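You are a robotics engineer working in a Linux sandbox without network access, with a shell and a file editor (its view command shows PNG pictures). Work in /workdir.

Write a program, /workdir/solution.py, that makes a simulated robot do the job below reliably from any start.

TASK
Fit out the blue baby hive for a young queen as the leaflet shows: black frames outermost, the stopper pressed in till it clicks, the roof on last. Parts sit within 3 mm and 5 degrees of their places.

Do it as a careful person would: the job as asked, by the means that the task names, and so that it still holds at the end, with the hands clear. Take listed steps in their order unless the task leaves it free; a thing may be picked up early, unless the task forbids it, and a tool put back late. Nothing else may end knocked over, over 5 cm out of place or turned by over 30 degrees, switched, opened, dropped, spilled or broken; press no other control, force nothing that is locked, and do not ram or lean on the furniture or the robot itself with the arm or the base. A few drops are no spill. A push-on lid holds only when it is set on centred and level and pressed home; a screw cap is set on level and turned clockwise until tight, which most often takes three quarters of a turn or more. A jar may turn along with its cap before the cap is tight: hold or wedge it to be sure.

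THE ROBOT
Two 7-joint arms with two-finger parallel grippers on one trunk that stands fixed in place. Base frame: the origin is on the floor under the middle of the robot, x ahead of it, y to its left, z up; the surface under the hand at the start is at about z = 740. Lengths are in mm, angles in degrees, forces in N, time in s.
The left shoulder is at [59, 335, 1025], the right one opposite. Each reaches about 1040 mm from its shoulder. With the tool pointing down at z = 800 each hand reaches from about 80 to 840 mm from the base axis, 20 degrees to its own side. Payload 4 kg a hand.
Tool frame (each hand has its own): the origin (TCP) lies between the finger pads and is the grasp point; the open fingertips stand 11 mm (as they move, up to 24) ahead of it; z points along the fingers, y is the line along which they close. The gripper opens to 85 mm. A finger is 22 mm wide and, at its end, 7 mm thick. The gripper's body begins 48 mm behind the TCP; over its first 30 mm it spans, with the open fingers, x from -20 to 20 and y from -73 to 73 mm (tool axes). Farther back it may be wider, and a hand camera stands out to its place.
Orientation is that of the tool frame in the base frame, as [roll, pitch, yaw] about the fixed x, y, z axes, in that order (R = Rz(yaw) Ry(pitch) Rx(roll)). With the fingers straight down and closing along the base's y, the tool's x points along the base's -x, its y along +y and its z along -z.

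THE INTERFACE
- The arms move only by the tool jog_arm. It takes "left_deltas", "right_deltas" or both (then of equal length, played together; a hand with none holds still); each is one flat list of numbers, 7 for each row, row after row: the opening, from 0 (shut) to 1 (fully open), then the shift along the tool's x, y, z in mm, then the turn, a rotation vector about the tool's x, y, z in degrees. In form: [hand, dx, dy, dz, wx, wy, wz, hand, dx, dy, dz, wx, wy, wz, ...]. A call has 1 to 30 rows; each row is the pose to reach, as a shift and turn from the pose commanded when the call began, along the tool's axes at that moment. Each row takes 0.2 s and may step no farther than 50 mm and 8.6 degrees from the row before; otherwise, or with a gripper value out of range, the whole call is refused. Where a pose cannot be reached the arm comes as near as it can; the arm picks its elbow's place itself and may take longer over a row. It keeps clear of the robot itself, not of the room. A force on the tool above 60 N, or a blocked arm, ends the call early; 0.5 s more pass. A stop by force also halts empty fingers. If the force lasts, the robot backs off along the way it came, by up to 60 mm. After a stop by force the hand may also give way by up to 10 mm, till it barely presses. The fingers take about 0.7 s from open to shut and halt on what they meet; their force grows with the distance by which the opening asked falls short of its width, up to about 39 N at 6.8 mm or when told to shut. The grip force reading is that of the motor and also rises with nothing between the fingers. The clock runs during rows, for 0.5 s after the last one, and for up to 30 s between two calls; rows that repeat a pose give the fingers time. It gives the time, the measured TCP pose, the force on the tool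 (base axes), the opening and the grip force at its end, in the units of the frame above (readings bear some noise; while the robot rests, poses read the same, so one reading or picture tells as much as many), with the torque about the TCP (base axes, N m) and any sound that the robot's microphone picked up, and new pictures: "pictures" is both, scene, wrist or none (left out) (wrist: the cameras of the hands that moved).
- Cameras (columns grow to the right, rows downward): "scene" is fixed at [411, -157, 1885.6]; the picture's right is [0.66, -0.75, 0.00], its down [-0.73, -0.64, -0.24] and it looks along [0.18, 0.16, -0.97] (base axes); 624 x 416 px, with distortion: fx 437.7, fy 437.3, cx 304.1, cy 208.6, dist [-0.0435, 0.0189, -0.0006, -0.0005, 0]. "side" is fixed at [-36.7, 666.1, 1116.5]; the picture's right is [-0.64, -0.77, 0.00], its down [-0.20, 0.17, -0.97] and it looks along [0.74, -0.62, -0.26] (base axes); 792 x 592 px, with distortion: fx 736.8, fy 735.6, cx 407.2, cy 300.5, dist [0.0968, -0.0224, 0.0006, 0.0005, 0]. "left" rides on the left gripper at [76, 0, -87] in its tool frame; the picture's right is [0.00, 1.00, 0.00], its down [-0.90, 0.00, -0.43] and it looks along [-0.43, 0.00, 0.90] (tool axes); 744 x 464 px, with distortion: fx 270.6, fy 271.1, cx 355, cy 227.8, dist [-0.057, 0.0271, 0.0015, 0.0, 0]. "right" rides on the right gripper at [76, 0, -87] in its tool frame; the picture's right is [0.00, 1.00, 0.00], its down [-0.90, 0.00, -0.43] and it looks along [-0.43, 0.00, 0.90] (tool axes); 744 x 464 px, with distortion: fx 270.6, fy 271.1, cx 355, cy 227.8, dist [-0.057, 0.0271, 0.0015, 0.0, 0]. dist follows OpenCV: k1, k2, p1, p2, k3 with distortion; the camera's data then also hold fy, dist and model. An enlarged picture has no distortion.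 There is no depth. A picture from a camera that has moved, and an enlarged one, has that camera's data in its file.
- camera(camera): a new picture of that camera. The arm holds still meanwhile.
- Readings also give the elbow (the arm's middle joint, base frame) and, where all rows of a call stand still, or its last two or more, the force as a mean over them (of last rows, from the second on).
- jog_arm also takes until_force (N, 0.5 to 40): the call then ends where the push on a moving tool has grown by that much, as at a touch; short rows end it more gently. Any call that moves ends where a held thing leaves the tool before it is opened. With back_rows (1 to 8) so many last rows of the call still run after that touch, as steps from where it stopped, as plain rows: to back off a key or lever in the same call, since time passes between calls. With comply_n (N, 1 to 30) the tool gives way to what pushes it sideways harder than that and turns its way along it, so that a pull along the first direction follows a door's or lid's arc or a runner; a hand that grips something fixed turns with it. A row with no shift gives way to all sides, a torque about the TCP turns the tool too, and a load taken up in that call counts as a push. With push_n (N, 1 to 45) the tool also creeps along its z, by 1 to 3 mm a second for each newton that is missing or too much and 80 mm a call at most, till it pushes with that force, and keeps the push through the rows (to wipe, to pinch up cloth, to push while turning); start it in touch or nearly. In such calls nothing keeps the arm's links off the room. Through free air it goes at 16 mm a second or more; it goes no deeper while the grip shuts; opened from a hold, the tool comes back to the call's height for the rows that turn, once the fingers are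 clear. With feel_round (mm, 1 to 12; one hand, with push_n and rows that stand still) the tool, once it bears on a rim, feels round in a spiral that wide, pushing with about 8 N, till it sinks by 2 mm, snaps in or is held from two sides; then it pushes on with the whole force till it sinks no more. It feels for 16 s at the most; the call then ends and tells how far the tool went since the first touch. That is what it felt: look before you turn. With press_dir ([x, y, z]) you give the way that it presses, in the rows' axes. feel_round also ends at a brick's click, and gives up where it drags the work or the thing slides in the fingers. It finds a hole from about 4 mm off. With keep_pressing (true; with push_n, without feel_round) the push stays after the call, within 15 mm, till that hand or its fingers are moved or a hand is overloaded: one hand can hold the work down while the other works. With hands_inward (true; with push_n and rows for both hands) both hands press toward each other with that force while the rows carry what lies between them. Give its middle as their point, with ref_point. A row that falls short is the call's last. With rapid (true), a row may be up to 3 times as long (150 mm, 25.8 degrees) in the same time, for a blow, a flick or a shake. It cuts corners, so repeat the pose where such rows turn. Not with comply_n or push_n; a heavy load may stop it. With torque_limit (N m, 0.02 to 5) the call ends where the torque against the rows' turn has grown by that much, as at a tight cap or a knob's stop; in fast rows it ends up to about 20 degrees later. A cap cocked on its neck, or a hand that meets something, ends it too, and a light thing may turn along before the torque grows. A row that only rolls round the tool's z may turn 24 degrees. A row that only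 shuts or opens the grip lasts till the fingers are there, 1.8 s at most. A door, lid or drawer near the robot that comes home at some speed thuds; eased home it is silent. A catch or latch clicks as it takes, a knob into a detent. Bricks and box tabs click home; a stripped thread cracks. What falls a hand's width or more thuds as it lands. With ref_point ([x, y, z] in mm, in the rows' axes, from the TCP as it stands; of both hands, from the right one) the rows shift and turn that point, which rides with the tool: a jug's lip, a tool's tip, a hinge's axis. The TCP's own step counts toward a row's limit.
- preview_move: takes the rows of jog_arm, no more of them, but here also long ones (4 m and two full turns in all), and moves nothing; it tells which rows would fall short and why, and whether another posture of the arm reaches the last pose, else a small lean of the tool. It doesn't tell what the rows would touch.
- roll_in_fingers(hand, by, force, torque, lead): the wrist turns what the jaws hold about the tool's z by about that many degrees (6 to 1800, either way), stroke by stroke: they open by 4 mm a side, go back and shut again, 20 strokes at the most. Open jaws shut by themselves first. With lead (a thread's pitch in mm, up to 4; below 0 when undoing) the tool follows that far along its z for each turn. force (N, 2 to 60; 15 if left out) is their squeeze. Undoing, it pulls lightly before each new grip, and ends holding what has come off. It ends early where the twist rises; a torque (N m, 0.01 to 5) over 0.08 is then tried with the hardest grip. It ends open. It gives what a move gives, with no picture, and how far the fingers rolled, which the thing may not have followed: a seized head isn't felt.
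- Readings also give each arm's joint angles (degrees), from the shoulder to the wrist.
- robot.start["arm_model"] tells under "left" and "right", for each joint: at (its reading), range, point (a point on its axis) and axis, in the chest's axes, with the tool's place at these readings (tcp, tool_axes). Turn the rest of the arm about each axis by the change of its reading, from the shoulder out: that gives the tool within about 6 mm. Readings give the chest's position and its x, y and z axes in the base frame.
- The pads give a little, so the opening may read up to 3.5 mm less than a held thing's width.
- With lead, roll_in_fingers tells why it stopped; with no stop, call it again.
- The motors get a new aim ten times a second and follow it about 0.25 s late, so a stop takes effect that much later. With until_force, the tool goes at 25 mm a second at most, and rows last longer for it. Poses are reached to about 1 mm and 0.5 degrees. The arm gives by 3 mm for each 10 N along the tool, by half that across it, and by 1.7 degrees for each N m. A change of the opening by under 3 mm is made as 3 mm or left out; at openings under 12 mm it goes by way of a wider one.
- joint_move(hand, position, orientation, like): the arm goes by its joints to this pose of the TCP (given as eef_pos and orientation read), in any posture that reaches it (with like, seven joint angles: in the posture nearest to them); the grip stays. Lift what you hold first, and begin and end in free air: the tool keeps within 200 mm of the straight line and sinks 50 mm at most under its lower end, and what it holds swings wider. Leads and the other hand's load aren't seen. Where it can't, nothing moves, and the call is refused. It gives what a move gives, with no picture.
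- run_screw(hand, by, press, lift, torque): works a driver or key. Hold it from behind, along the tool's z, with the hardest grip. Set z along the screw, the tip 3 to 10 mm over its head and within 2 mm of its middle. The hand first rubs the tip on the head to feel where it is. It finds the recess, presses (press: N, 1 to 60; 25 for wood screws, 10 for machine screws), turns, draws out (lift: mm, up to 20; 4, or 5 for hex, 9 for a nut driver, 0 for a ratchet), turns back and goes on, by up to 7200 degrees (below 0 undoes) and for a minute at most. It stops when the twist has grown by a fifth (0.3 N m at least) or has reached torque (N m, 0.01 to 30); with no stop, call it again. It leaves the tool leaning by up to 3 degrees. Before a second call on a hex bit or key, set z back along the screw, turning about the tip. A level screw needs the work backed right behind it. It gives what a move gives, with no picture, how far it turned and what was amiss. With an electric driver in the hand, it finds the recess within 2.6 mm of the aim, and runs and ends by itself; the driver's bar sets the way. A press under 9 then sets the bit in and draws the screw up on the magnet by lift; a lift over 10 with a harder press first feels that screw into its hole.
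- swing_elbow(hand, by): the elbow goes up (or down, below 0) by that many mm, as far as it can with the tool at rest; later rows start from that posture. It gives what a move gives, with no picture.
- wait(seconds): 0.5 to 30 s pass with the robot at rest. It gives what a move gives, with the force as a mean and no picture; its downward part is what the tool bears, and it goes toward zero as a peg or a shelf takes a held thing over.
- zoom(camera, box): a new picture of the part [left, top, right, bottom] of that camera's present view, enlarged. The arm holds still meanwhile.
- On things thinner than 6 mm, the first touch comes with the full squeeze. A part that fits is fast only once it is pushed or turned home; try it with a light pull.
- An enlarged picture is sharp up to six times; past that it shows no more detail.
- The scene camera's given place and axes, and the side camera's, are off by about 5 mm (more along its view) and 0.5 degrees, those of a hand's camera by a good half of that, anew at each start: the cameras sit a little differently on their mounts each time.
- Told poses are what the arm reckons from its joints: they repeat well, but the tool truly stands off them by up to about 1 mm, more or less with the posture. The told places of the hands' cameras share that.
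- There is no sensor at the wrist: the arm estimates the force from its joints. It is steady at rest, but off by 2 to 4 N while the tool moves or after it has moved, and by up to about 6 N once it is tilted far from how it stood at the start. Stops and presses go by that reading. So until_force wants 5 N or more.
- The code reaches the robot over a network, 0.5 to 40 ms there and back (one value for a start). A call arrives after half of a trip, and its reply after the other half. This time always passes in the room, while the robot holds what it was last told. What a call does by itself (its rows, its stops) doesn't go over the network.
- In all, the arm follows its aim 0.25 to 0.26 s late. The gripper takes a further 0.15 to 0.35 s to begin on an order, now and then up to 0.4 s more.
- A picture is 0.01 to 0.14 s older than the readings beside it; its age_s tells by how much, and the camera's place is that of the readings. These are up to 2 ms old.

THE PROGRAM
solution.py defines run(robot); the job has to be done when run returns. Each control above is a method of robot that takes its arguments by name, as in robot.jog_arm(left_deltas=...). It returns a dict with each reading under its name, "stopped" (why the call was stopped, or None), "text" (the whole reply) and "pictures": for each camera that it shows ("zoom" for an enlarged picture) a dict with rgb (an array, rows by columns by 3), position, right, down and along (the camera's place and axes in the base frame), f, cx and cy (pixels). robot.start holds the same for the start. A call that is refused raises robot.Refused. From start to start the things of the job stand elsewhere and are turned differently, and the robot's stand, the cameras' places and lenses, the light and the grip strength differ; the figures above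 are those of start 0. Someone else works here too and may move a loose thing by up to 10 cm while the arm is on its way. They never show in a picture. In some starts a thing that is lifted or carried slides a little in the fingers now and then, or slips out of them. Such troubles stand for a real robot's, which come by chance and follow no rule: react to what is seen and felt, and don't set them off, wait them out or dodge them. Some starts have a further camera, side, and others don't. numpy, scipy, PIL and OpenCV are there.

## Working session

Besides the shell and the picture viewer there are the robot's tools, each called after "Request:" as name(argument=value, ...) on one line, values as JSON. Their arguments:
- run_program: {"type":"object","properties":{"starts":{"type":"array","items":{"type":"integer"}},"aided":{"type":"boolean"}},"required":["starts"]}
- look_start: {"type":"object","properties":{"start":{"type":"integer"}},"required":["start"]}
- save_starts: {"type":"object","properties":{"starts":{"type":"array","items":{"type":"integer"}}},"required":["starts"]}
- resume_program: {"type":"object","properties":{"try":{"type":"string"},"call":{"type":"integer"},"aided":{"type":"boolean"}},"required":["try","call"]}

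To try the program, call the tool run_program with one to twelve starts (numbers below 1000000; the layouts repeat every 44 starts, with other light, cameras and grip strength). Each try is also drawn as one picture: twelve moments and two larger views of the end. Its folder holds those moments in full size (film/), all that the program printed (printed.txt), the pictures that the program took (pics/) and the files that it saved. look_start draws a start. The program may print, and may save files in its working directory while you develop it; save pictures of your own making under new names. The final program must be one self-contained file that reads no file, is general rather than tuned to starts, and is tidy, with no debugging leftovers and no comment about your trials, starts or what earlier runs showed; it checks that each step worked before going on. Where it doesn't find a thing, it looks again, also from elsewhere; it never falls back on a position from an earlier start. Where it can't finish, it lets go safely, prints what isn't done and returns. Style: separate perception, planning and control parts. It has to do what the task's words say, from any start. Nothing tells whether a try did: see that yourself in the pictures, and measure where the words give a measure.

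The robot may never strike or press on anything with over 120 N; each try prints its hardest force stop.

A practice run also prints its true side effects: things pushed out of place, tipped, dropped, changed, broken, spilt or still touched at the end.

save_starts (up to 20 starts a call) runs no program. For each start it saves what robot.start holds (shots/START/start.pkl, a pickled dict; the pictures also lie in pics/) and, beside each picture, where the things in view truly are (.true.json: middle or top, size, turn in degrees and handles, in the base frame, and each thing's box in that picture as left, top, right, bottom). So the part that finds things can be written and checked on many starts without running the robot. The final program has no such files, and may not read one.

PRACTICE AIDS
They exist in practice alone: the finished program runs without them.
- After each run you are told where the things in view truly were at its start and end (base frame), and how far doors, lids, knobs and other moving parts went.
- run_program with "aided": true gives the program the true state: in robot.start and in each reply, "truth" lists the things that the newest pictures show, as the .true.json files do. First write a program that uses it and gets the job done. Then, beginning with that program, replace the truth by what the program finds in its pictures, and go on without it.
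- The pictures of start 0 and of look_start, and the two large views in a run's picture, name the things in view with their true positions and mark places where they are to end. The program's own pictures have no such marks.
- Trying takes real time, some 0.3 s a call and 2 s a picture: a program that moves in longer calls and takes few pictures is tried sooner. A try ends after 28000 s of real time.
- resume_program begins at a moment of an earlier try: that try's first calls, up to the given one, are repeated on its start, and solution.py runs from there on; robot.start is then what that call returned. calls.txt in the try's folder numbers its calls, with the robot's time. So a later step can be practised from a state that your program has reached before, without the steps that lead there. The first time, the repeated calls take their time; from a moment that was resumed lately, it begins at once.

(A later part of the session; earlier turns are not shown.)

```bash
cd /workdir; ls; ls src dev; wc -l src/*.py; cat dev/build.py; ls -d tries/* 2>/dev/null | tail -5
```

```text
dev
g166.png
g279.png
g38.png
h_a.txt
h_b.txt
m.png
pics
runs
shots
solution.py
src
src_v1
src_v2
src_v3
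src_v4
src_v5
src_v6
start0
dev:
L.sh
base.py
build.py
c1.py
cand0.pkl
cand1.pkl
closing.py
col.py
colours.pkl
colours.py
colplot.py
colstat.py
core.py
crop.py
dp.py
drop.py
e1.py
e2.py
e3.py
e4.py
e5.py
e6.py
ed.py
err.py
f1.pkl
f1.py
f2.pkl
f2.py
f3.pkl
f3.py
f4.pkl
f4.py
f5.py
f6.py
feed.py
feed2.py
feed3.py
final_a.py
g1.py
g2.py
g3.py
goon.py
grips.py
h1.py
h2.py
h3.py
h4.py
h5.py
h6.py
hist.py
hooks.py
k1.py
k2.py
kin.py
lay.py
lint.py
lm.py
lowdrop.py
models.py
mont.py
multi.py
off.py
ov.py
p1.py
p2.py
p3.py
p4.py
p5.py
p6.py
pfit.py
r1.py
reach.py
rect.py
resume.py
s1.py
show.py
survey.py
t1.py
t2.py
t3.py
t4.py
t5.py
t6.py
t7.py
t8.py
t9.py
trace.py
upto.py
x1.py
x2.py
x_one.py
x_prev.py

src:
a_geom.py
b_shape.py
c_kit.py
d_vision.py
e_hunt.py
f_scene.py
g_plan.py
h_pick.py
i_control.py
j_job.py
    88 src/a_geom.py
   142 src/b_shape.py
   224 src/c_kit.py
   398 src/d_vision.py
   209 src/e_hunt.py
   194 src/f_scene.py
   318 src/g_plan.py
   306 src/h_pick.py
   243 src/i_control.py
   598 src/j_job.py
  2720 total
"""python3 dev/build.py [extra.py ...] [RUN:CALL ...] : concatenates src + dev hooks into solution.py; 'final' for no hooks"""
import sys,glob
src=''.join(open(f).read() for f in sorted(glob.glob('/workdir/src/[a-z]_*.py')))
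states=[]
if sys.argv[1:]!=['final']:
    for f in ['hooks.py']+sys.argv[1:]:
        if ':' in f:
            run,call=f.split(':'); d=sorted(glob.glob('/workdir/runs/'+run+'*'))[-1]
            states.append('(%s, %s)'%(call,open(f'{d}/state_{call}.txt').read()))
        else: src+='\n\n'+open('/workdir/dev/'+f).read()
if states: src+='\n\nSTATES = ['+',\n'.join(states)+']\n'+open('/workdir/dev/resume.py').read()
open('/workdir/solution.py','w').write(src)
compile(src,'solution.py','exec'); print(len(src.splitlines()),'lines')
```

```bash
cd /workdir; python3 dev/build.py trace.py goon.py; python3 dev/lint.py; cat src/i_control.py src/j_job.py
```

```text
2868 lines
unused top ['run']
unused attrs []
2720 lines; >100: 97 >110: 18 >120: 0 max 118


# ======================================================================
# Control
# ======================================================================

MOST_ROWS = 30
SIGHT_TILT = 15.0
LIGHT_GRIP = 1.8
TOUCH, FIRM_TOUCH = 6.0, 9.0


class Trouble(Exception):
    """Something keeps a step from being finished."""


class Slipped(Trouble):
    """A part has left the fingers."""


class HiveMoved(Trouble):
    """The hive is not where it was."""


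def eased_path(start, end, step):
    """Poses from start to end, slow at both ends, no more than a step (mm) apart."""
    distance, angle = gap(start, end)
    count = int(np.ceil(1.6 * max(distance / step, angle / min(8.0, step / 4), 0.5)))
    twist = to_twist(inv(start) @ end)
    shares = (1 - np.cos(np.pi * np.arange(1, count + 1) / count)) / 2
    return [start @ from_twist(share * twist) for share in shares] + [end]


class Arm:
    """One arm with its gripper and its camera."""

    def __init__(self, robot, readings, hand, skyline):
        self.robot, self.readings, self.hand, self.skyline = robot, readings, hand, skyline
        self.side = 1 if hand == "left" else -1
        chest = pose(nearest_rotation(np.transpose(readings["chest axes"])),
                     readings["chest position"])
        self.chain = Chain(readings["arm_model"][hand], chest)
        self.lens = readings["pictures"][hand]
        self.camera = inv(self.pose) @ camera_pose(self.lens)
        self.mount, self.bias = np.eye(4), np.eye(4)
        self.home = shift(500, 410 * self.side, 1150) @ tool_turn(0, 40)
        self.aim = self.pose
        self.opening = FULL_OPENING
        self.load, self.hold, self.grip = None, None, None
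        self.heard = ""
        self.partner = None

    def read(self, name):
        return self.readings[f"{self.hand}_{name}"]

    @property
    def pose(self):
        rotation = Rotation.from_euler("xyz", self.read("orientation"), degrees=True)
        return pose(rotation.as_matrix(), self.read("eef_pos"))

    @property
    def width(self):
        return self.read("gripper_width")

    def gripper(self):
        return gripper_at(self.pose, self.width)

    def grip_force(self):
        """The grip force; a light one as the mean of several readings."""
        forces = [self.read("gripper_force")]
        while len(forces) < 3 and np.mean(forces) < 2 * LIGHT_GRIP:
            self.readings.update(self.robot.wait(seconds=0.5))
            forces.append(self.read("gripper_force"))
        return np.mean(forces)

    def spans(self, width, slack=2.0):
        """Whether the jaws stand as they would on something that wide, or wider by the slack."""
        return max(0.3, width - 4.5) < self.width < width + slack

    def tool_for(self, target):
        """The pose of the tool that brings the load to a target."""
        return target @ inv(self.hold)

    def _note(self, reply):
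        self.readings.update(reply)
        self.heard = str(reply.get("heard") or "")
        if self.load is None:
            return
        self.load.pose = self.pose @ self.hold
        pressing = self.read("gripper_force") > 0.6 or self.grip_force() > 0.4
        if not (pressing and self.spans(self.grip.width, FULL_OPENING)):
            part, self.load, self.aim = self.load, None, self.pose
            raise Slipped(f"the {part.name} slipped out of the fingers")

    def _play(self, path, **options):
        """Plays poses as rows; tells whether all of them ran."""
        for first in range(0, len(path), MOST_ROWS):
            poses, back = path[first:first + MOST_ROWS], inv(self.aim)
            rows = [float(value) for target in poses
                    for value in (self.opening / FULL_OPENING, *to_twist(back @ target))]
            reply = self.robot.jog_arm(**{f"{self.hand}_deltas": rows}, **options)
            self.aim = poses[-1]
            self._note(reply)
            if reply["stopped"] or "out of reach" in reply["text"] or gap(self.pose, self.aim)[0] > 10:
                self.aim = self.pose
                return False
        return True

    def move(self, *targets, step=45.0, touch=None):
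        """Goes straight to each target, or to a touch of that many newtons; tells if it arrived."""
        path = []
        for target in targets:
            path += eased_path(path[-1] if path else self.aim, target, step)
        ran = self._play(path, **({"until_force": touch} if touch else {}))
        distance, angle = gap(self.pose, targets[-1])
        return ran and distance < 3 and angle < 2

    def press_down(self, force, way=None):
        """Presses straight down, at rest or along a way; tells whether something clicked."""
        path = [self.aim] * 10 if way is None else eased_path(self.aim, shift(*way) @ self.aim, 12)
        self._play(path, push_n=force, press_dir=(self.aim[:3, :3].T @ -UP).tolist())
        self.aim = self.pose
        return "snap" in self.heard or "click" in self.heard

    def set_opening(self, opening):
        opening = min(opening, FULL_OPENING)
        if opening != self.opening:
            self.opening = opening
            self._play([self.aim] * 3)

    def take(self, part, pick):
        """Shuts the fingers on a part and keeps track of it; tells whether they caught it."""
        grip, wide = pick.grip, self.opening
        for opening in grip.closings:
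            self.set_opening(opening)
            if self.spans(grip.width, 8 if pick.skew else 3) and self.grip_force() > LIGHT_GRIP:
                part.pose = part.pose @ pick.twin
                self.load, self.grip = part, grip
                self.hold = grip.centred(inv(self.pose) @ part.pose)
                return True
            self.set_opening(wide)
        return False

    def let_go(self, opening):
        self.load = None
        self.set_opening(opening)

    def slide(self, thing, grip, goal):
        """Takes hold of a standing thing from above, slides it to a pose and lets it go again."""
        self.set_opening(grip.approach_opening)
        if self.move(thing.pose @ grip.tool, touch=TOUCH):
            self.set_opening(0)
            if self.spans(grip.width):
                hold = grip.centred(inv(self.pose) @ thing.pose)
                self.move(goal @ inv(hold), step=8)
                for _ in range(6):
                    shortfall = (goal - self.pose @ hold)[:2, 3]
                    if not 0.6 < np.linalg.norm(shortfall) < 3:
                        break
                    self.move(shift(*(0.6 * shortfall)) @ self.aim)
                thing.pose = self.pose @ hold
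            self.set_opening(grip.approach_opening)
        self.rise()

    def raised(self, tool, spare=0.0):
        """The pose over this one at which gripper and load pass over everything."""
        carried = [gripper_at(tool, self.width)]
        if self.load:
            carried.append(self.load.at(tool @ self.hold))
        return raised(self.chain, tool, carried, self.skyline() + spare)

    def rise(self):
        """Goes gently up and out of everything."""
        self.move(self.raised(shift(z=40) @ self.aim), step=12)

    def swing(self, target):
        """Goes through free air into a posture with room to work; straight if the joints can't."""
        angles = Rotation.from_matrix(target[:3, :3]).as_euler("xyz", degrees=True)
        for posture in (self.chain.solve(target), np.array(self.read("joint angles"))):
            try:
                reply = self.robot.joint_move(hand=self.hand, position=target[:3, 3].tolist(),
                                              orientation=angles.tolist(), like=posture.tolist())
            except self.robot.Refused:
                continue
            self._note(reply)
            self.aim = target if gap(self.pose, target)[0] < 2 else self.pose
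            return
        self.move(target)

    def cramped(self):
        angles, (low, high) = np.array(self.read("joint angles")), self.chain.limits.T
        return np.delete(np.minimum(angles - low, high - angles), 3).min() < 12

    def travel(self, target):
        """Goes up, across and down to a target; tells if it arrived."""
        step = 30.0 if self.load else 45.0
        start, over = self.raised(self.aim), self.raised(target)
        if gap(start, over)[1] < 75:
            if self.move(start, over, step=step) and not self.cramped():
                return self.move(target, step=step)
        spare = 60 + (self.load.shape.radius if self.load else 0)
        self.move(self.raised(self.aim, spare), step=step)
        self.swing(self.raised(target, spare))
        return self.move(over, target, step=step)

    def viewpoint(self, target, distance, heading, elevation):
        """The tool's pose for a look at a point, past the fingers and within easy reach.

        The camera looks along the heading, about so many degrees off the vertical.
        """
        def looking(angle):
            tool = tool_turn(heading, angle + SIGHT_TILT)
            ray = apply(tool_turn(heading, angle), UP)
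            return shift(*(target - distance * ray - apply(tool, self.camera[:3, 3]))) @ tool

        tools = [looking(elevation + change) for change in sorted(range(-30, 41, 5), key=abs)]
        return self.raised(min(tools, key=lambda tool: strain(self.chain, [tool], spare=25)))

    def bearing(self, point):
        """The heading from the shoulder to a point."""
        x, y, _ = point - self.chain.shoulder
        return np.degrees(np.arctan2(y, x))

    def _frame(self, points):
        """The box in the camera's picture that holds the points."""
        size = np.array(self.lens["rgb"].shape[1::-1])
        if points is None:
            return [0, 0, *size.tolist()]
        local = apply(inv(self.pose @ self.camera), points)
        flat = local[:, :2] / np.maximum(local[:, 2:], 10.0)
        spread = np.minimum((flat ** 2).sum(1, keepdims=True), 3.0)
        first, second = self.lens["dist"][:2] if "dist" in self.lens else (0.0, 0.0)
        pixels = flat * (1 + first * spread + second * spread ** 2) * self.lens["f"]
        pixels = np.clip(pixels + (self.lens["cx"], self.lens["cy"]), 0, size)
        low, high = pixels.min(0), pixels.max(0)
        half = size / 2 * np.clip(((high - low + 24) / size).max(), 0.2, 1.0)
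        middle = np.clip((low + high) / 2, half, size - half)
        return np.rint(np.r_[middle - half, middle + half]).astype(int).tolist()

    def look(self, points=None):
        """A view that is enlarged to the points; without points, all that the camera shows."""
        reply = self.robot.zoom(camera=self.hand, box=self._frame(points))
        return View(reply["pictures"]["zoom"], self.mount, [self.gripper(), self.partner.gripper()])


# ======================================================================
# The job
# ======================================================================

ATTEMPTS = 5
TOLERANCE, NEARLY = (3.0, 5.0), (8.0, 12.0)
DITHER = ((0, 0), (0, 0.7), (0, -0.7), (0.8, 0), (-0.8, 0), (0, 1.4), (0, -1.4), (1.5, 0), (-1.5, 0))
DRAG_FORCE = 8.0
PRESSES = (20, 30, 40, 45)
SEARCH_PLACES = ((0, 0, 0), (0, 0, 35), (0, 130, 0), (0, -130, 0), (110, 0, 0), (-110, 0, 0))


def around(point, reach):
    return (point[0] - reach, point[0] + reach), (point[1] - reach, point[1] + reach)


def cube(middle, half):
    return middle + np.array(list(product(both(half), repeat=3)))


class Job:
    def __init__(self, robot):
        readings = dict(robot.start)
        self.robot = robot
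        self.left, self.right = (Arm(robot, readings, hand, self.skyline) for hand in ("left", "right"))
        self.left.partner, self.right.partner = self.right, self.left
        self.worker = self.left
        self.scene = Scene()
        self.steps = leaflet(self.scene)
        self.done = []
        self.hive_origin = None
        self.taken_from = None
        self.strays = set()

    def skyline(self):
        return self.scene.skyline([self.left.load, self.right.load])

    def usual_arm(self, part):
        return self.right if part in self.scene.top_parts else self.left

    def put_to_work(self, chain):
        """Makes the arm with this chain the worker."""
        if self.worker.chain is not chain:
            self.park(self.worker)
            self.worker = self.worker.partner
        return self.worker

    def open_steps(self):
        return [step for step in self.steps if step not in self.done]

    # ---------------------------------------------------------------- finding things

    def park(self, arm):
        if gap(arm.aim, arm.home)[0] > 5:
            arm.travel(arm.home)

    def overview(self, arm, spot, turned_by=0.0):
        """Two views of the table round a spot, from places side by side."""
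        spot = np.r_[spot[:2], TABLE_Z + 40]
        middle = arm.viewpoint(spot, 350, arm.bearing(spot) / 2 + turned_by, 10)
        corners = spot + np.array(list(product(both(170), both(200), (-40, 60))))
        views = []
        for aside in both(70 * arm.side):
            arm.travel(middle @ shift(y=aside))
            views.append(arm.look(corners))
        return views

    def views_round(self, arm, spot, half):
        """Views of a cube round a spot from the left, from above, from the right and from the front."""
        views = []
        for turned_by, elevation in ((-55, 35), (0, 0), (55, 35), (0, 40)):
            distance = (self.skyline() + 130 - spot[2]) / np.cos(np.radians(elevation))
            arm.travel(arm.viewpoint(spot, max(distance, 200), arm.bearing(spot) + turned_by, elevation))
            views.append(arm.look(cube(spot, half)))
        return views

    def find(self, arm, things, spot, spread=STANDING, places=SEARCH_PLACES):
        """Searches for upright things round a spot, then from elsewhere; returns those not found."""
        missing = list(things)
        for x, y, turned_by in places:
            if missing:
                middle = np.add(spot[:2], (x, y))
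                views = self.overview(arm, middle, arm.side * turned_by)
                missing = [thing for thing in missing
                           if not self.scene.search(views, thing, around(middle, 220), spread)]
        return missing

    def find_hive(self, arm, spot, spread=STANDING):
        if self.find(arm, [self.scene.hive], spot, spread):
            raise Trouble("the hive was not found")

    def locate(self, part):
        """Finds a lost part however it lies: round where it was last seen, then farther off."""
        scene = self.scene
        self.strays.add(part)
        for x, y, _ in SEARCH_PLACES if scene.palettes[part.shape] else ():
            last = scene.last_seen[part]
            spot = np.r_[last.middle()[:2] + (x, y), TABLE_Z + 50]
            arm = self.usual_arm(part)
            arm = arm.partner if (spot[1] - scene.hive.middle()[1]) * arm.side < -90 else arm
            self.put_to_work(arm.chain)
< truncated lines 351-524 >
...ere if no hand can get at it.
        """
        part, misses = fetching.part, 0
        for _ in range(2 * ATTEMPTS):
            pick = fetching.pick(Surroundings.within(self.scene, part))
            if pick is None and fetching.step.within(NEARLY):
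                return False
            if part in self.strays and (pick is None or misses > 1):
                if not self.work_loose(fetching) and pick is None:
                    raise Trouble(f"the {part.name} lies out of the hands' reach")
                misses = 0
            elif pick and self.sight(self.put_to_work(pick.chain), part, pick.tool(np.eye(4))):
                fetching.failed.append(pick.tool(part.pose))
                if self.take_up(self.worker, part, pick):
                    return True
                misses += 1
            self.look_again(part)
        raise Trouble(f"the {part.name} could not be picked up")

    def take_up(self, arm, part, pick):
        """Goes in, grips a part and lifts it a little; draws back and says so if that fails."""
        tool = pick.tool(part.pose)
        arm.set_opening(pick.opening)
        over = arm.raised(pick.entry @ tool)
        if gap(arm.aim, over)[1] > 1 or gap(arm.aim, over)[0] > 45:
            arm.travel(over)
        way_in = [tool] if np.allclose(pick.entry, np.eye(4)) else [pick.entry @ tool, tool]
        if arm.move(*way_in, touch=TOUCH) and arm.take(part, pick):
            self.scene.seats.pop(part, None)
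            self.taken_from = part.pose
            arm.move(pick.exit @ tool, shift(z=25) @ pick.exit @ tool, step=10)
            return True
        arm.move(pick.entry @ arm.aim, step=10)
        arm.rise()
        return False

    def work_loose(self, fetching):
        """Makes a part easier to get at, by sliding the hive or by dragging it; tells if it did."""
        part, scene = fetching.part, self.scene
        self.find_table_edge(part.middle()[1])
        scene.seats.pop(part, None)
        drag_cost, drag = plan_drag(fetching, scene)
        if scene.in_hive(part):
            scene.seat(part, scene.hive)
        slide_cost, goal = plan_room(fetching, scene)
        if slide_cost < drag_cost and self.slide_hive(lambda: goal):
            return True
        if drag is None:
            return False
        arm, force = self.put_to_work(drag.chain), DRAG_FORCE / (2 if fetching.soft else 1)
        self.park(arm.partner)
        arm.set_opening(0)
        if arm.travel(shift(z=6) @ drag.tool):
            arm.press_down(force)
            arm.press_down(force, drag.way)
            part.pose = shift(*drag.way) @ part.pose
        arm.rise()
        return True

    def look_again(self, part):
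        """Searches for a part that is not where it was: first with those that stood by it, then alone."""
        arm, scene = self.usual_arm(part), self.scene
        if part in self.strays or part in scene.seats:
            scene.lose(part)
            self.locate(part)
        else:
            self.strays.add(part)
            loose = [step.part.middle() for step in self.open_steps() if self.usual_arm(step.part) is arm]
            self.take_stock(self.put_to_work(arm.chain), np.median(loose, axis=0), SEARCH_PLACES[:2])

    def measure_load(self, arm, views):
        """Fits the part that an arm holds; tells whether the views show it in the fingers."""
        part, grip = arm.load, arm.grip
        part.pose = arm.pose @ grip.centred(arm.hold)
        if not self.scene.track(views, part, grip.play(2, 2), grip.play(6, 8), grip.play(10, 16)):
            return False
        if part.symmetry < 1:
            part.face(yaw_of(arm.pose @ arm.hold))
        arm.hold = inv(arm.pose) @ part.pose
        return True

    def meet(self, pick):
        """Holds the part out to the idle hand, which measures it from two places before its grip."""
        giver, taker, part = self.worker, self.worker.partner, self.worker.load
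        tools = {giver: inv(giver.hold), taker: pick.twin @ pick.grip.tool}
        meeting = meeting_pose(tools[self.left], tools[self.right], part.shape.centre,
                               self.skyline() + max(part.shape.radius, 60) + 90)
        self.park(taker)
        taker.set_opening(FULL_OPENING)
        giver.travel(shift(y=150 * giver.side) @ meeting @ tools[giver])
        taker.travel(shift(y=120 * taker.side, z=50) @ meeting @ tools[taker] @ shift(z=-130))
        giver.move(meeting @ tools[giver], step=30)
        views = [taker.look(part.box(25))]
        taker.move(meeting @ tools[taker] @ shift(z=-90), touch=TOUCH)
        views.append(taker.look(part.box(25)))
        if self.measure_load(giver, views):
            return True
        middle, half = giver.pose[:3, 3], 2 * part.shape.radius
        for trial, proof in self.scene.hunt(views, part, middle - half, middle + half, [part.pose])[:1]:
            if proof.proves:
                giver.hold = inv(giver.pose) @ trial.pose
        return False

    def hand_over(self, fetching):
        """Passes the part to the other hand, which takes it by a better grip."""
        giver, taker, part = self.worker, self.worker.partner, fetching.part
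        giver.move(giver.raised(giver.aim), step=15)
        self.measure_load(giver, [giver.look(part.box(25))])
        for _ in range(ATTEMPTS):
            held = replace(giver.grip, tool=inv(giver.hold))
            pick = next(filter(None, (fetching.next_pass(giver.chain, held, room) for room in HAND_ROOMS)), None)
            if pick is None:
                break
            grip = pick.grip.twinned(pick.twin)
            if self.meet(pick) and hands_fit(replace(giver.grip, tool=inv(giver.hold)), grip, 2):
                taker.set_opening(grip.approach_opening)
                tool = part.pose @ grip.tool
                if taker.move(tool @ shift(z=-40), tool, touch=TOUCH) and taker.take(part, pick):
                    giver.let_go(giver.grip.approach_opening)
                    self.worker = taker
            for arm in (giver, taker) if self.worker is taker else (taker, giver):
                if not arm.load:
                    arm.move(arm.aim @ shift(z=-90), step=15)
                arm.move(shift(y=150 * arm.side) @ arm.aim, step=30)
            if self.worker is taker:
                return self.park(giver)
        raise Trouble(f"the {part.name} could not be passed to the other hand")

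    def fetch(self, step):
        """Gets the step's part into a hand, by a grip that can set it in place; tells if it did."""
        arm = self.usual_arm(step.part)
        fetching = Fetching(step, (arm.chain, arm.partner.chain))
        if not self.pick(fetching):
            return False
        for _ in range(ATTEMPTS):
            if self.worker.grip in step.grips:
                return True
            self.hand_over(fetching)
        raise Trouble(f"the {step.part.name} could not be turned upright")

    # ---------------------------------------------------------------- putting in place

    def sense(self, step):
        """Measures the held part and what takes it, with the cameras of both hands."""
        arm, part, scene = self.worker, step.part, self.scene
        points = np.r_[part.box(10), scene.hive.box()]
        views = self.look_together(arm, [arm.look(points)], points)
        if step.base is not scene.hive:
            scene.track(views, step.base, NUDGED, least=0.7)
        if not self.measure_load(arm, views):
            raise Trouble(f"the {part.name} is not where it was in the fingers")

    def align(self, step, gate):
        arm = self.worker
        for _ in range(4):
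            self.sense(step)
            distance, angle = gap(step.part.pose, step.target(gate))
            arm.move(arm.tool_for(step.target(gate)), step=10, touch=TOUCH)
            if distance < (5 if gate == step.gates[0] else 2) and angle < 2:
                return

    def lower(self, step, drop):
        """Lowers the part to a height over its place, trying again beside it wherever it catches."""
        arm, gate, touch = self.worker, step.gates[-1], TOUCH
        for x, y in DITHER:
            way = (gate[0] + x, gate[1] + y, gate[2]), (x, y, drop or -1.0)
            arm.move(*(arm.tool_for(step.target(offset)) for offset in way), step=10, touch=touch)
            if arm.grip.soft:
                self.sense(step)
            height = (inv(step.target()) @ step.part.pose)[2, 3]
            if height < drop + 2.5:
                return
            gate = (*gate[:2], min(height + 6, step.gates[-1][2]))
            touch = TOUCH if arm.grip.soft else FIRM_TOUCH
            arm.move(shift(z=4) @ arm.aim, step=10)
            arm.move(arm.tool_for(step.target(gate)), step=10, touch=TOUCH)
            self.align(step, gate)
        raise Trouble(f"the {step.part.name} does not go into its place")

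    def place(self, step):
        """Sets the held part in its place and lets it go as low as the fingers can reach."""
        arm, part, grip, scene = self.worker, step.part, self.worker.grip, self.scene
        arm.travel(arm.tool_for(step.target(step.gates[0])))
        self.align(step, step.gates[0])
        for gate in step.gates[1:]:
            arm.move(arm.tool_for(step.target(gate)), step=10, touch=TOUCH)
            self.align(step, gate)
        drop = release_height(arm.tool_for(step.target()), (grip.width, grip.release_opening),
                              scene.others(part))
        self.lower(step, drop)
        arm.let_go(grip.release_opening)
        arm.rise()

    def press_home(self, step):
        """Presses on the stopper with the shut fingers, ever harder, till it clicks."""
        arm, part = self.worker, step.part
        pushes = top_grips((0, 0, part.shape.high[2]), 0, (20, 10, 30, 40))
        tool = part.pose @ easiest_grip(arm.chain, pushes, [shift(z=8) @ part.pose], []).tool
        arm.set_opening(0)
        arm.travel(shift(z=8) @ tool)
        arm.move(shift(z=-3) @ tool, step=5, touch=TOUCH)
        clicked = any(arm.press_down(force) for force in PRESSES)
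        arm.rise()
        return clicked

    def inspect(self, step):
        """Looks for a part in or just over its place; tells whether it is there."""
        arm, part, scene = self.worker, step.part, self.scene
        placed = part.at(step.target())
        top = placed.points(part.shape.centre * (1, 1, 0) + part.shape.high * UP)
        middle = arm.viewpoint(top, 200, yaw_of(placed.pose @ step.grips[0].tool), 15)
        arm.set_opening(FULL_OPENING)
        views = []
        for aside in both(40 * arm.side):
            arm.travel(middle @ shift(y=aside))
            views.append(arm.look(np.r_[placed.box(20), scene.hive.box()]))
        part.pose = placed.pose
        views = self.look_together(arm, views, scene.hive.box(25))
        if step.base is not scene.hive:
            scene.remeasure(views, step.base)
        if not scene.settle(views, part, step.target(), np.arange(0, step.gates[-1][2], 6)):
            scene.lose(part)
            return False
        if part.symmetry < 360:
            part.face(yaw_of(step.target()))
        scene.seat(part, step.base)
        return True

    def true_up_feeder(self, block):
        """Slides the feeder back by its handle if a block has jolted it; tells if the block is still seen."""
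        scene, feeder = self.scene, self.scene.feeder
        step = next(each for each in self.steps if each.part is feeder)
        for _ in range(3):
            goal = plan_feeder_pose(step, [each for each in self.steps if each.part in scene.riders(feeder)])
            if goal is None:
                break
            arm = self.put_to_work(self.usual_arm(feeder).chain)
            grip = easiest_grip(arm.chain, step.grips, [feeder.pose], scene.others(feeder))
            arm.travel(arm.raised(feeder.pose @ grip.tool))
            arm.slide(feeder, grip, goal)
            scene.seat(feeder, scene.hive)
            if not self.at_hive(block, self.inspect):
                return False
        if not step.within(TOLERANCE):
            raise Trouble("the feeder could not be brought back to its place")
        return True

    def sits(self, step):
        """Checks that a part is in its place, and its base too; presses the stopper till it clicks."""
        if not (self.at_hive(step, self.inspect) and step.within(np.add(TOLERANCE, 1))):
            return False
        if step.base is self.scene.feeder:
            return self.true_up_feeder(step)
        if step.part is self.scene.stopper:
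            if not (self.press_home(step) and self.at_hive(step, self.inspect)):
                self.scene.lose(step.part)
                return False
        return step.within(TOLERANCE)

    def fit_part(self, step):
        part = step.part
        self.worker = self.usual_arm(part)
        self.at_hive(step)
        for _ in range(ATTEMPTS):
            try:
                if part.pose is None:
                    self.locate(part)
                if self.fetch(step):
                    self.at_hive(step, self.place)
                if self.sits(step):
                    self.done.append(step)
                    return
            except Slipped as slip:
                print(slip)
                self.scene.lose(part)
                self.worker.rise()
            except Trouble as trouble:
                if not self.worker.load:
                    raise
                print(trouble)
                self.put_down(self.worker)
                self.scene.lose(part)
        raise Trouble(f"the {part.name} does not sit in its place")

    def put_down(self, arm):
        """Sets what a hand holds down where it was taken from."""
        arm.rise()
        spot = self.taken_from
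        if gap(arm.load.pose, spot)[1] > 60:
            spot = pose(arm.load.pose[:3, :3], spot[:3, 3])
        arm.travel(arm.raised(arm.tool_for(spot)))
        arm.move(arm.tool_for(spot), touch=TOUCH)
        arm.let_go(arm.width + 8)
        arm.rise()

    def withdraw(self):
        """Puts down whatever a hand still holds and takes both hands away."""
        for arm in (self.left, self.right):
            try:
                if arm.load:
                    self.put_down(arm)
                self.park(arm)
            except (Trouble, self.robot.Refused) as trouble:
                print(f"The {arm.hand} hand could not be put away: {trouble}")

    def run(self):
        try:
            self.survey()
            self.draw_hive_near()
            for step in self.open_steps():
                self.fit_part(step)
                if not near_origin(self.scene.hive, self.hive_origin):
                    self.draw_hive_near()
            print("Done: the hive is fitted out.")
        except (Trouble, self.robot.Refused) as trouble:
            names = ", ".join(step.part.name for step in self.open_steps())
            print(f"Not done: {names}. Stopped because {trouble}.")
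        self.withdraw()


def run(robot):
    Job(robot).run()
```

Request:
run_program(starts=[154,135,146,161,203,206,209,214], aided=true)

```text
start 154: the program ran to its end; ended at 1268 s after 709 calls; force stops 0; side effects: none; picture: runs/043_start154/film.png
truly, at the start (base frame, mm): baby hive middle [695.0, -31.0, 797.0], turned -68.0 degrees; queen excluder middle [609.0, 333.0, 796.0], turned -92.0 degrees; feeder middle [612.0, 401.0, 796.0], turned -92.0 degrees; fondant block middle [643.0, 178.0, 784.0], turned -92.0 degrees; entrance slide middle [639.0, 260.0, 774.0], turned -92.0 degrees; fondant block middle [573.0, 180.0, 784.0], turned -92.0 degrees; vent slide middle [570.0, 263.0, 774.0], turned -92.0 degrees; foundation frame middle [767.0, 333.0, 800.0], turned -92.0 degrees; comb frame middle [769.0, 383.0, 800.0], turned -92.0 degrees; comb frame middle [763.0, 233.0, 800.0], turned -92.0 degrees; comb frame middle [761.0, 183.0, 800.0], turned -92.0 degrees; foundation frame middle [765.0, 283.0, 800.0], turned -92.0 degrees; inner cover middle [582.0, -320.0, 759.0], turned -90.0 degrees; hive roof middle [740.0, -344.0, 777.0], turned -90.0 degrees; feed hole stopper middle [583.0, -471.0, 757.0], turned -90.0 degrees; roof board middle [670.0, -344.0, 744.0], turned -90.0 degrees
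truly, at the end (base frame, mm): baby hive middle [659.0, -32.0, 797.0], turned -68.0 degrees; queen excluder middle [696.0, -97.0, 798.0], turned -68.0 degrees; feeder middle [705.0, -120.0, 798.0], turned -68.0 degrees; fondant block middle [684.0, -128.0, 790.0], turned -69.0 degrees; entrance slide middle [575.0, -1.0, 779.0], turned -68.0 degrees; fondant block middle [726.0, -112.0, 790.0], turned -68.0 degrees; vent slide middle [619.0, -111.0, 779.0], turned -68.0 degrees; foundation frame middle [686.0, -73.0, 804.0], turned -68.0 degrees; comb frame middle [647.0, 28.0, 804.0], turned -69.0 degrees; comb frame middle [660.0, -6.0, 804.0], turned -68.0 degrees; comb frame middle [674.0, -39.0, 804.0], turned -68.0 degrees; foundation frame middle [634.0, 61.0, 804.0], turned -68.0 degrees; inner cover middle [669.0, -28.0, 858.0], turned -69.0 degrees; hive roof middle [670.0, -27.0, 872.0], turned -68.0 degrees; feed hole stopper middle [703.0, -115.0, 857.0], turned -105.0 degrees; roof board middle [670.0, -344.0, 744.0], turned -90.0 degrees
! feeder [-1.4  0.4] [-0.7 -0.1] [-3.5 -0. ] slide
! feeder [0.8 0. ] [ 0.9 -0.5] [ 0.7 -0.2] False
! c466 the inner cover slipped out of the fingers
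! located c496 v149 inner cover [ 583. -320.  759.] lean 1 err 1.6 tilt 0
! c539 the stopper slipped out of the fingers
! located c568 v168 stopper [ 633. -151.  756.] lean 88 err 1.3 tilt 90
! plan None
! drag c574 45 ('L', '[621.2 -151.9 795.8 | 180.0 -50.0 0.0]', array([-72., -75.,   0.])) 9s
! room inf False 0s
! located c612 v178 stopper [ 613. -170.  749.] lean 4 err 1.5 tilt 0
Done: the hive is fitted out.

start 135: the program ran to its end; ended at 961 s after 576 calls; force stops 0; side effects: none; picture: runs/043_start135/film.png
truly, at the start (base frame, mm): baby hive middle [729.0, -22.0, 797.0], turned -102.0 degrees; queen excluder middle [601.0, 327.0, 796.0], turned -89.0 degrees; feeder middle [600.0, 396.0, 796.0], turned -89.0 degrees; fondant block middle [645.0, 174.0, 784.0], turned -89.0 degrees; entrance slide middle [636.0, 256.0, 774.0], turned -89.0 degrees; fondant block middle [575.0, 173.0, 784.0], turned -89.0 degrees; vent slide middle [566.0, 255.0, 774.0], turned -89.0 degrees; foundation frame middle [759.0, 337.0, 800.0], turned -89.0 degrees; comb frame middle [758.0, 387.0, 800.0], turned -89.0 degrees; comb frame middle [761.0, 237.0, 800.0], turned -89.0 degrees; comb frame middle [762.0, 187.0, 800.0], turned -89.0 degrees; foundation frame middle [760.0, 287.0, 800.0], turned -89.0 degrees; inner cover middle [618.0, -352.0, 759.0], turned -94.0 degrees; hive roof middle [774.0, -387.0, 777.0], turned -94.0 degrees; feed hole stopper middle [609.0, -502.0, 757.0], turned -94.0 degrees; comb board middle [682.0, 285.0, 787.0], turned -89.0 degrees
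truly, at the end (base frame, mm): baby hive middle [690.0, -25.0, 797.0], turned -96.0 degrees; queen excluder middle [695.0, -100.0, 798.0], turned -96.0 degrees; feeder middle [692.0, -125.0, 798.0], turned -96.0 degrees; fondant block middle [671.0, -124.0, 790.0], turned -95.0 degrees; entrance slide middle [631.0, 41.0, 779.0], turned -96.0 degrees; fondant block middle [714.0, -127.0, 790.0], turned -94.0 degrees; vent slide middle [619.0, -78.0, 779.0], turned -96.0 degrees; foundation frame middle [711.0, 69.0, 804.0], turned -95.0 degrees; comb frame middle [704.0, -3.0, 804.0], turned -96.0 degrees; comb frame middle [707.0, 33.0, 804.0], turned -95.0 degrees; comb frame middle [700.0, -39.0, 804.0], turned -95.0 degrees; foundation frame middle [697.0, -75.0, 804.0], turned -95.0 degrees; inner cover middle [702.0, -25.0, 858.0], turned -96.0 degrees; hive roof middle [701.0, -26.0, 872.0], turned -95.0 degrees; feed hole stopper middle [693.0, -119.0, 857.0], turned -90.0 degrees
! feeder [-0.8  0.9] [-1.8  1.2] [-1.2  0.9] slide
! feeder [0.7 0.5] [-0.4  0.8] [0.3 0.4] False
Done: the hive is fitted out.

start 146: the program ran to its end; ended at 913 s after 550 calls; force stops 0; side effects: none; picture: runs/043_start146/film.png
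truly, at the start (base frame, mm): baby hive middle [752.0, 3.0, 797.0], turned -80.0 degrees; queen excluder middle [587.0, 350.0, 796.0], turned -89.0 degrees; feeder middle [586.0, 419.0, 796.0], turned -89.0 degrees; fondant block middle [630.0, 197.0, 784.0], turned -89.0 degrees; entrance slide middle [622.0, 279.0, 774.0], turned -89.0 degrees; fondant block middle [560.0, 196.0, 784.0], turned -89.0 degrees; vent slide middle [552.0, 278.0, 774.0], turned -89.0 degrees; foundation frame middle [745.0, 360.0, 800.0], turned -89.0 degrees; comb frame middle [744.0, 410.0, 800.0], turned -89.0 degrees; comb frame middle [747.0, 260.0, 800.0], turned -89.0 degrees; comb frame middle [748.0, 210.0, 800.0], turned -89.0 degrees; foundation frame middle [746.0, 310.0, 800.0], turned -89.0 degrees; inner cover middle [590.0, -310.0, 759.0], turned -92.0 degrees; hive roof middle [747.0, -341.0, 777.0], turned -92.0 degrees; feed hole stopper middle [584.0, -461.0, 757.0], turned -92.0 degrees; comb board middle [668.0, 308.0, 787.0], turned -89.0 degrees
truly, at the end (base frame, mm): baby hive middle [721.0, -11.0, 797.0], turned -86.0 degrees; queen excluder middle [737.0, -84.0, 798.0], turned -86.0 degrees; feeder middle [739.0, -109.0, 798.0], turned -86.0 degrees; fondant block middle [718.0, -111.0, 790.0], turned -86.0 degrees; entrance slide middle [651.0, 44.0, 779.0], turned -86.0 degrees; fondant block middle [761.0, -108.0, 790.0], turned -86.0 degrees; vent slide middle [659.0, -75.0, 779.0], turned -86.0 degrees; foundation frame middle [735.0, -58.0, 804.0], turned -86.0 degrees; comb frame middle [727.0, 49.0, 804.0], turned -86.0 degrees; comb frame middle [730.0, 14.0, 804.0], turned -86.0 degrees; comb frame middle [732.0, -22.0, 804.0], turned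 -86.0 degrees; foundation frame middle [725.0, 86.0, 804.0], turned -86.0 degrees; inner cover middle [732.0, -9.0, 858.0], turned -86.0 degrees; hive roof middle [733.0, -11.0, 872.0], turned -86.0 degrees; feed hole stopper middle [738.0, -103.0, 857.0], turned -85.0 degrees; comb board middle [668.0, 308.0, 787.0], turned -89.0 degrees
Done: the hive is fitted out.

start 161: the program ran to its end; ended at 943 s after 569 calls; force stops 0; side effects: none; picture: runs/043_start161/film.png
truly, at the start (base frame, mm): baby hive middle [678.0, -30.0, 797.0], turned -71.0 degrees; queen excluder middle [616.0, 336.0, 796.0], turned -89.0 degrees; feeder middle [615.0, 404.0, 796.0], turned -89.0 degrees; fondant block middle [657.0, 182.0, 784.0], turned -89.0 degrees; entrance slide middle [650.0, 264.0, 774.0], turned -89.0 degrees; fondant block middle [587.0, 182.0, 784.0], turned -89.0 degrees; vent slide middle [580.0, 264.0, 774.0], turned -89.0 degrees; foundation frame middle [774.0, 344.0, 800.0], turned -89.0 degrees; comb frame middle [773.0, 394.0, 800.0], turned -89.0 degrees; comb frame middle [775.0, 244.0, 800.0], turned -89.0 degrees; comb frame middle [775.0, 194.0, 800.0], turned -89.0 degrees; foundation frame middle [774.0, 294.0, 800.0], turned -89.0 degrees; inner cover middle [591.0, -339.0, 759.0], turned -87.0 degrees; hive roof middle [750.0, -357.0, 777.0], turned -87.0 degrees; feed hole stopper middle [598.0, -490.0, 757.0], turned -87.0 degrees; comb board middle [696.0, 293.0, 787.0], turned -89.0 degrees
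truly, at the end (base frame, mm): baby hive middle [670.0, -30.0, 797.0], turned -74.0 degrees; queen excluder middle [701.0, -99.0, 798.0], turned -74.0 degrees; feeder middle [708.0, -124.0, 798.0], turned -74.0 degrees; fondant block middle [687.0, -129.0, 790.0], turned -74.0 degrees; entrance slide middle [591.0, 9.0, 779.0], turned -74.0 degrees; fondant block middle [730.0, -118.0, 790.0], turned -72.0 degrees; vent slide middle [623.0, -106.0, 779.0], turned -74.0 degrees; foundation frame middle [694.0, -75.0, 804.0], turned -74.0 degrees; comb frame middle [684.0, -40.0, 804.0], turned -74.0 degrees; comb frame middle [665.0, 29.0, 804.0], turned -74.0 degrees; comb frame middle [674.0, -5.0, 804.0], turned -74.0 degrees; foundation frame middle [655.0, 64.0, 804.0], turned -74.0 degrees; inner cover middle [682.0, -27.0, 858.0], turned -74.0 degrees; hive roof middle [681.0, -28.0, 872.0], turned -74.0 degrees; feed hole stopper middle [707.0, -117.0, 857.0], turned -96.0 degrees; roof board middle [680.0, -360.0, 744.0], turned -87.0 degrees
! feeder [-0.5  0.7] [-0.7  1. ] [-2.3  0.6] slide
! feeder [ 1.5 -0.3] [1.2 0. ] [1.  0.1] False
Done: the hive is fitted out.

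start 203: the program ran to its end; ended at 878 s after 533 calls; force stops 0; side effects: none; picture: runs/043_start203/film.png
truly, at the start (base frame, mm): baby hive middle [675.0, -10.0, 797.0], turned -96.0 degrees; queen excluder middle [593.0, 328.0, 796.0], turned -89.0 degrees; feeder middle [592.0, 397.0, 796.0], turned -89.0 degrees; fondant block middle [637.0, 176.0, 784.0], turned -89.0 degrees; entrance slide middle [628.0, 258.0, 774.0], turned -89.0 degrees; fondant block middle [567.0, 174.0, 784.0], turned -89.0 degrees; vent slide middle [558.0, 256.0, 774.0], turned -89.0 degrees; foundation frame middle [751.0, 339.0, 800.0], turned -89.0 degrees; comb frame middle [750.0, 389.0, 800.0], turned -89.0 degrees; comb frame middle [754.0, 239.0, 800.0], turned -89.0 degrees; comb frame middle [755.0, 189.0, 800.0], turned -89.0 degrees; foundation frame middle [752.0, 289.0, 800.0], turned -89.0 degrees; inner cover middle [602.0, -304.0, 759.0], turned -99.0 degrees; hive roof middle [754.0, -354.0, 777.0], turned -99.0 degrees; feed hole stopper middle [578.0, -453.0, 757.0], turned -99.0 degrees; comb board middle [674.0, 287.0, 787.0], turned -89.0 degrees
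truly, at the end (base frame, mm): baby hive middle [676.0, -10.0, 797.0], turned -96.0 degrees; queen excluder middle [680.0, -85.0, 798.0], turned -95.0 degrees; feeder middle [677.0, -110.0, 798.0], turned -96.0 degrees; fondant block middle [656.0, -108.0, 790.0], turned -96.0 degrees; entrance slide middle [616.0, 56.0, 779.0], turned -96.0 degrees; fondant block middle [699.0, -112.0, 790.0], turned -96.0 degrees; vent slide middle [604.0, -62.0, 779.0], turned -96.0 degrees; foundation frame middle [696.0, 83.0, 804.0], turned -96.0 degrees; comb frame middle [693.0, 48.0, 804.0], turned -96.0 degrees; comb frame middle [689.0, 12.0, 804.0], turned -96.0 degrees; comb frame middle [685.0, -24.0, 804.0], turned -96.0 degrees; foundation frame middle [682.0, -60.0, 804.0], turned -96.0 degrees; inner cover middle [687.0, -10.0, 858.0], turned -96.0 degrees; hive roof middle [688.0, -11.0, 872.0], turned -96.0 degrees; feed hole stopper middle [676.0, -104.0, 857.0], turned -104.0 degrees
Done: the hive is fitted out.

start 206: the program ran to its end; ended at 859 s after 528 calls; force stops 0; side effects: none; picture: runs/043_start206/film.png
truly, at the start (base frame, mm): baby hive middle [676.0, -7.0, 797.0], turned -92.0 degrees; queen excluder middle [604.0, 329.0, 796.0], turned -89.0 degrees; feeder middle [602.0, 398.0, 796.0], turned -89.0 degrees; fondant block middle [648.0, 177.0, 784.0], turned -89.0 degrees; entrance slide middle [639.0, 259.0, 774.0], turned -89.0 degrees; fondant block middle [578.0, 175.0, 784.0], turned -89.0 degrees; vent slide middle [569.0, 257.0, 774.0], turned -89.0 degrees; foundation frame middle [762.0, 340.0, 800.0], turned -89.0 degrees; comb frame middle [760.0, 390.0, 800.0], turned -89.0 degrees;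 comb frame middle [764.0, 240.0, 800.0], turned -89.0 degrees; comb frame middle [765.0, 190.0, 800.0], turned -89.0 degrees; foundation frame middle [763.0, 290.0, 800.0], turned -89.0 degrees; inner cover middle [594.0, -345.0, 759.0], turned -81.0 degrees; hive roof middle [753.0, -344.0, 777.0], turned -81.0 degrees; feed hole stopper middle [617.0, -494.0, 757.0], turned -81.0 degrees; roof board middle [684.0, -355.0, 744.0], turned -81.0 degrees
truly, at the end (base frame, mm): baby hive middle [676.0, -8.0, 797.0], turned -92.0 degrees; queen excluder middle [685.0, -82.0, 798.0], turned -92.0 degrees; feeder middle [684.0, -108.0, 798.0], turned -92.0 degrees; fondant block middle [664.0, -108.0, 790.0], turned -92.0 degrees; entrance slide middle [613.0, 54.0, 779.0], turned -92.0 degrees; fondant block middle [707.0, -108.0, 790.0], turned -95.0 degrees; vent slide middle [608.0, -65.0, 779.0], turned -92.0 degrees; foundation frame middle [690.0, 87.0, 804.0], turned -92.0 degrees; comb frame middle [688.0, 15.0, 804.0], turned -92.0 degrees; comb frame middle [689.0, 51.0, 804.0], turned -92.0 degrees; comb frame middle [687.0, -21.0, 804.0], turned -92.0 degrees; foundation frame middle [686.0, -56.0, 804.0], turned -92.0 degrees; inner cover middle [688.0, -8.0, 858.0], turned -92.0 degrees; hive roof middle [688.0, -9.0, 872.0], turned 88.0 degrees; feed hole stopper middle [684.0, -101.0, 857.0], turned -85.0 degrees; roof board middle [684.0, -355.0, 744.0], turned -81.0 degrees
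Done: the hive is fitted out.

start 209: the program ran to its end; ended at 960 s after 563 calls; force stops 0; side effects: none; picture: runs/043_start209/film.png
truly, at the start (base frame, mm): baby hive middle [768.0, -27.0, 797.0], turned -70.0 degrees; queen excluder middle [600.0, 334.0, 796.0], turned -93.0 degrees; feeder middle [604.0, 402.0, 796.0], turned -93.0 degrees; fondant block middle [631.0, 178.0, 784.0], turned -93.0 degrees; entrance slide middle [629.0, 261.0, 774.0], turned -93.0 degrees; fondant block middle [561.0, 182.0, 784.0], turned -93.0 degrees; vent slide middle [559.0, 264.0, 774.0], turned -93.0 degrees; foundation frame middle [758.0, 331.0, 800.0], turned -93.0 degrees; comb frame middle [761.0, 381.0, 800.0], turned -93.0 degrees; comb frame middle [752.0, 232.0, 800.0], turned -93.0 degrees; comb frame middle [750.0, 182.0, 800.0], turned -93.0 degrees; foundation frame middle [755.0, 281.0, 800.0], turned -93.0 degrees; inner cover middle [606.0, -324.0, 759.0], turned -89.0 degrees; hive roof middle [765.0, -347.0, 777.0], turned -89.0 degrees; feed hole stopper middle [608.0, -475.0, 757.0], turned -89.0 degrees; comb board middle [677.0, 286.0, 787.0], turned -93.0 degrees
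truly, at the end (base frame, mm): baby hive middle [730.0, -25.0, 797.0], turned -85.0 degrees; queen excluder middle [747.0, -98.0, 798.0], turned -85.0 degrees; feeder middle [750.0, -122.0, 798.0], turned -85.0 degrees; fondant block middle [729.0, -124.0, 790.0], turned -86.0 degrees; entrance slide middle [659.0, 29.0, 779.0], turned -85.0 degrees; fondant block middle [772.0, -121.0, 790.0], turned -84.0 degrees; vent slide middle [669.0, -89.0, 779.0], turned -85.0 degrees; foundation frame middle [733.0, 71.0, 804.0], turned -85.0 degrees; comb frame middle [739.0, -1.0, 804.0], turned -85.0 degrees; comb frame middle [736.0, 35.0, 804.0], turned -85.0 degrees; comb frame middle [742.0, -37.0, 804.0], turned -85.0 degrees; foundation frame middle [745.0, -72.0, 804.0], turned -85.0 degrees; inner cover middle [741.0, -24.0, 858.0], turned -85.0 degrees; hive roof middle [741.0, -25.0, 872.0], turned 95.0 degrees; feed hole stopper middle [749.0, -118.0, 857.0], turned -89.0 degrees
Done: the hive is fitted out.

start 214: the program ran to its end; ended at 1974 s after 1233 calls; force stops 0; side effects: none; picture: runs/043_start214/film.png
truly, at the start (base frame, mm): baby hive middle [798.0, -36.0, 797.0], turned -91.0 degrees; queen excluder middle [605.0, 328.0, 796.0], turned -90.0 degrees; feeder middle [605.0, 397.0, 796.0], turned -90.0 degrees; fondant block middle [645.0, 175.0, 784.0], turned -90.0 degrees; entrance slide middle [638.0, 257.0, 774.0], turned -90.0 degrees; fondant block middle [575.0, 175.0, 784.0], turned -90.0 degrees; vent slide middle [568.0, 257.0, 774.0], turned -90.0 degrees; foundation frame middle [763.0, 335.0, 800.0], turned -90.0 degrees; comb frame middle [763.0, 385.0, 800.0], turned -90.0 degrees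; comb frame middle [763.0, 235.0, 800.0], turned -90.0 degrees; comb frame middle [763.0, 185.0, 800.0], turned -90.0 degrees; foundation frame middle [763.0, 285.0, 800.0], turned -90.0 degrees; inner cover middle [598.0, -328.0, 759.0], turned -84.0 degrees; hive roof middle [758.0, -338.0, 777.0], turned -84.0 degrees; feed hole stopper middle [612.0, -478.0, 757.0], turned -84.0 degrees; comb board middle [685.0, 285.0, 787.0], turned -90.0 degrees
truly, at the end (base frame, mm): baby hive middle [756.0, -36.0, 797.0], turned -84.0 degrees; queen excluder middle [776.0, -108.0, 798.0], turned -84.0 degrees; feeder middle [778.0, -135.0, 798.0], turned -84.0 degrees; fondant block middle [757.0, -136.0, 790.0], turned -84.0 degrees; entrance slide middle [684.0, 16.0, 779.0], turned -84.0 degrees; fondant block middle [800.0, -131.0, 790.0], turned 96.0 degrees; vent slide middle [697.0, -102.0, 779.0], turned -84.0 degrees; foundation frame middle [757.0, 60.0, 804.0], turned -84.0 degrees; comb frame middle [761.0, 24.0, 804.0], turned -84.0 degrees; comb frame middle [765.0, -12.0, 804.0], turned -84.0 degrees; comb frame middle [768.0, -48.0, 804.0], turned -84.0 degrees; foundation frame middle [772.0, -83.0, 804.0], turned -84.0 degrees; inner cover middle [768.0, -35.0, 858.0], turned -84.0 degrees; hive roof middle [765.0, -35.0, 872.0], turned 96.0 degrees; feed hole stopper middle [778.0, -128.0, 857.0], turned -83.0 degrees
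ed c219
! located c244 v67 fondant block [645. 106. 750.] lean 90 err 1.5 tilt 90
! plan R any w35.0 ax1 cost 13.1 skew0 open43
! meet c278 v72 w21.0 ax0
! c488 the fondant block does not go into its place
! located c523 v188 fondant block [614. 113. 777.] lean 179 err 1.5 tilt 0
! inspect True fondant block [-1.88  1.66  0.1   0.26  0.63  0.65]
! feeder [-0.3  0.6] [-2.6  2.2] slide
! feeder [ 1.7 -0.7] [0.2 0.5] False
! c865 the inner cover slipped out of the fingers
! located c895 v300 inner cover [ 599. -329.  759.] lean 0 err 2.2 tilt 0
! inspect True roof [ 1.83 -2.77  0.22 -0.48  0.16 -0.04]
! plan L any w18.0 ax1 cost 12.7 skew0 open32
! meet c1098 v377 w18.0 ax1
! inspect True roof [ 0.14 -3.23  0.02 -0.7   0.08 -0.14]
! plan L any w18.0 ax1 cost 12.7 skew0 open32
! meet c1170 v399 w18.0 ax1
! inspect True roof [ 0.01 -2.97  0.24 -0.28 -0.33 -0.03]
Done: the hive is fitted out.
```

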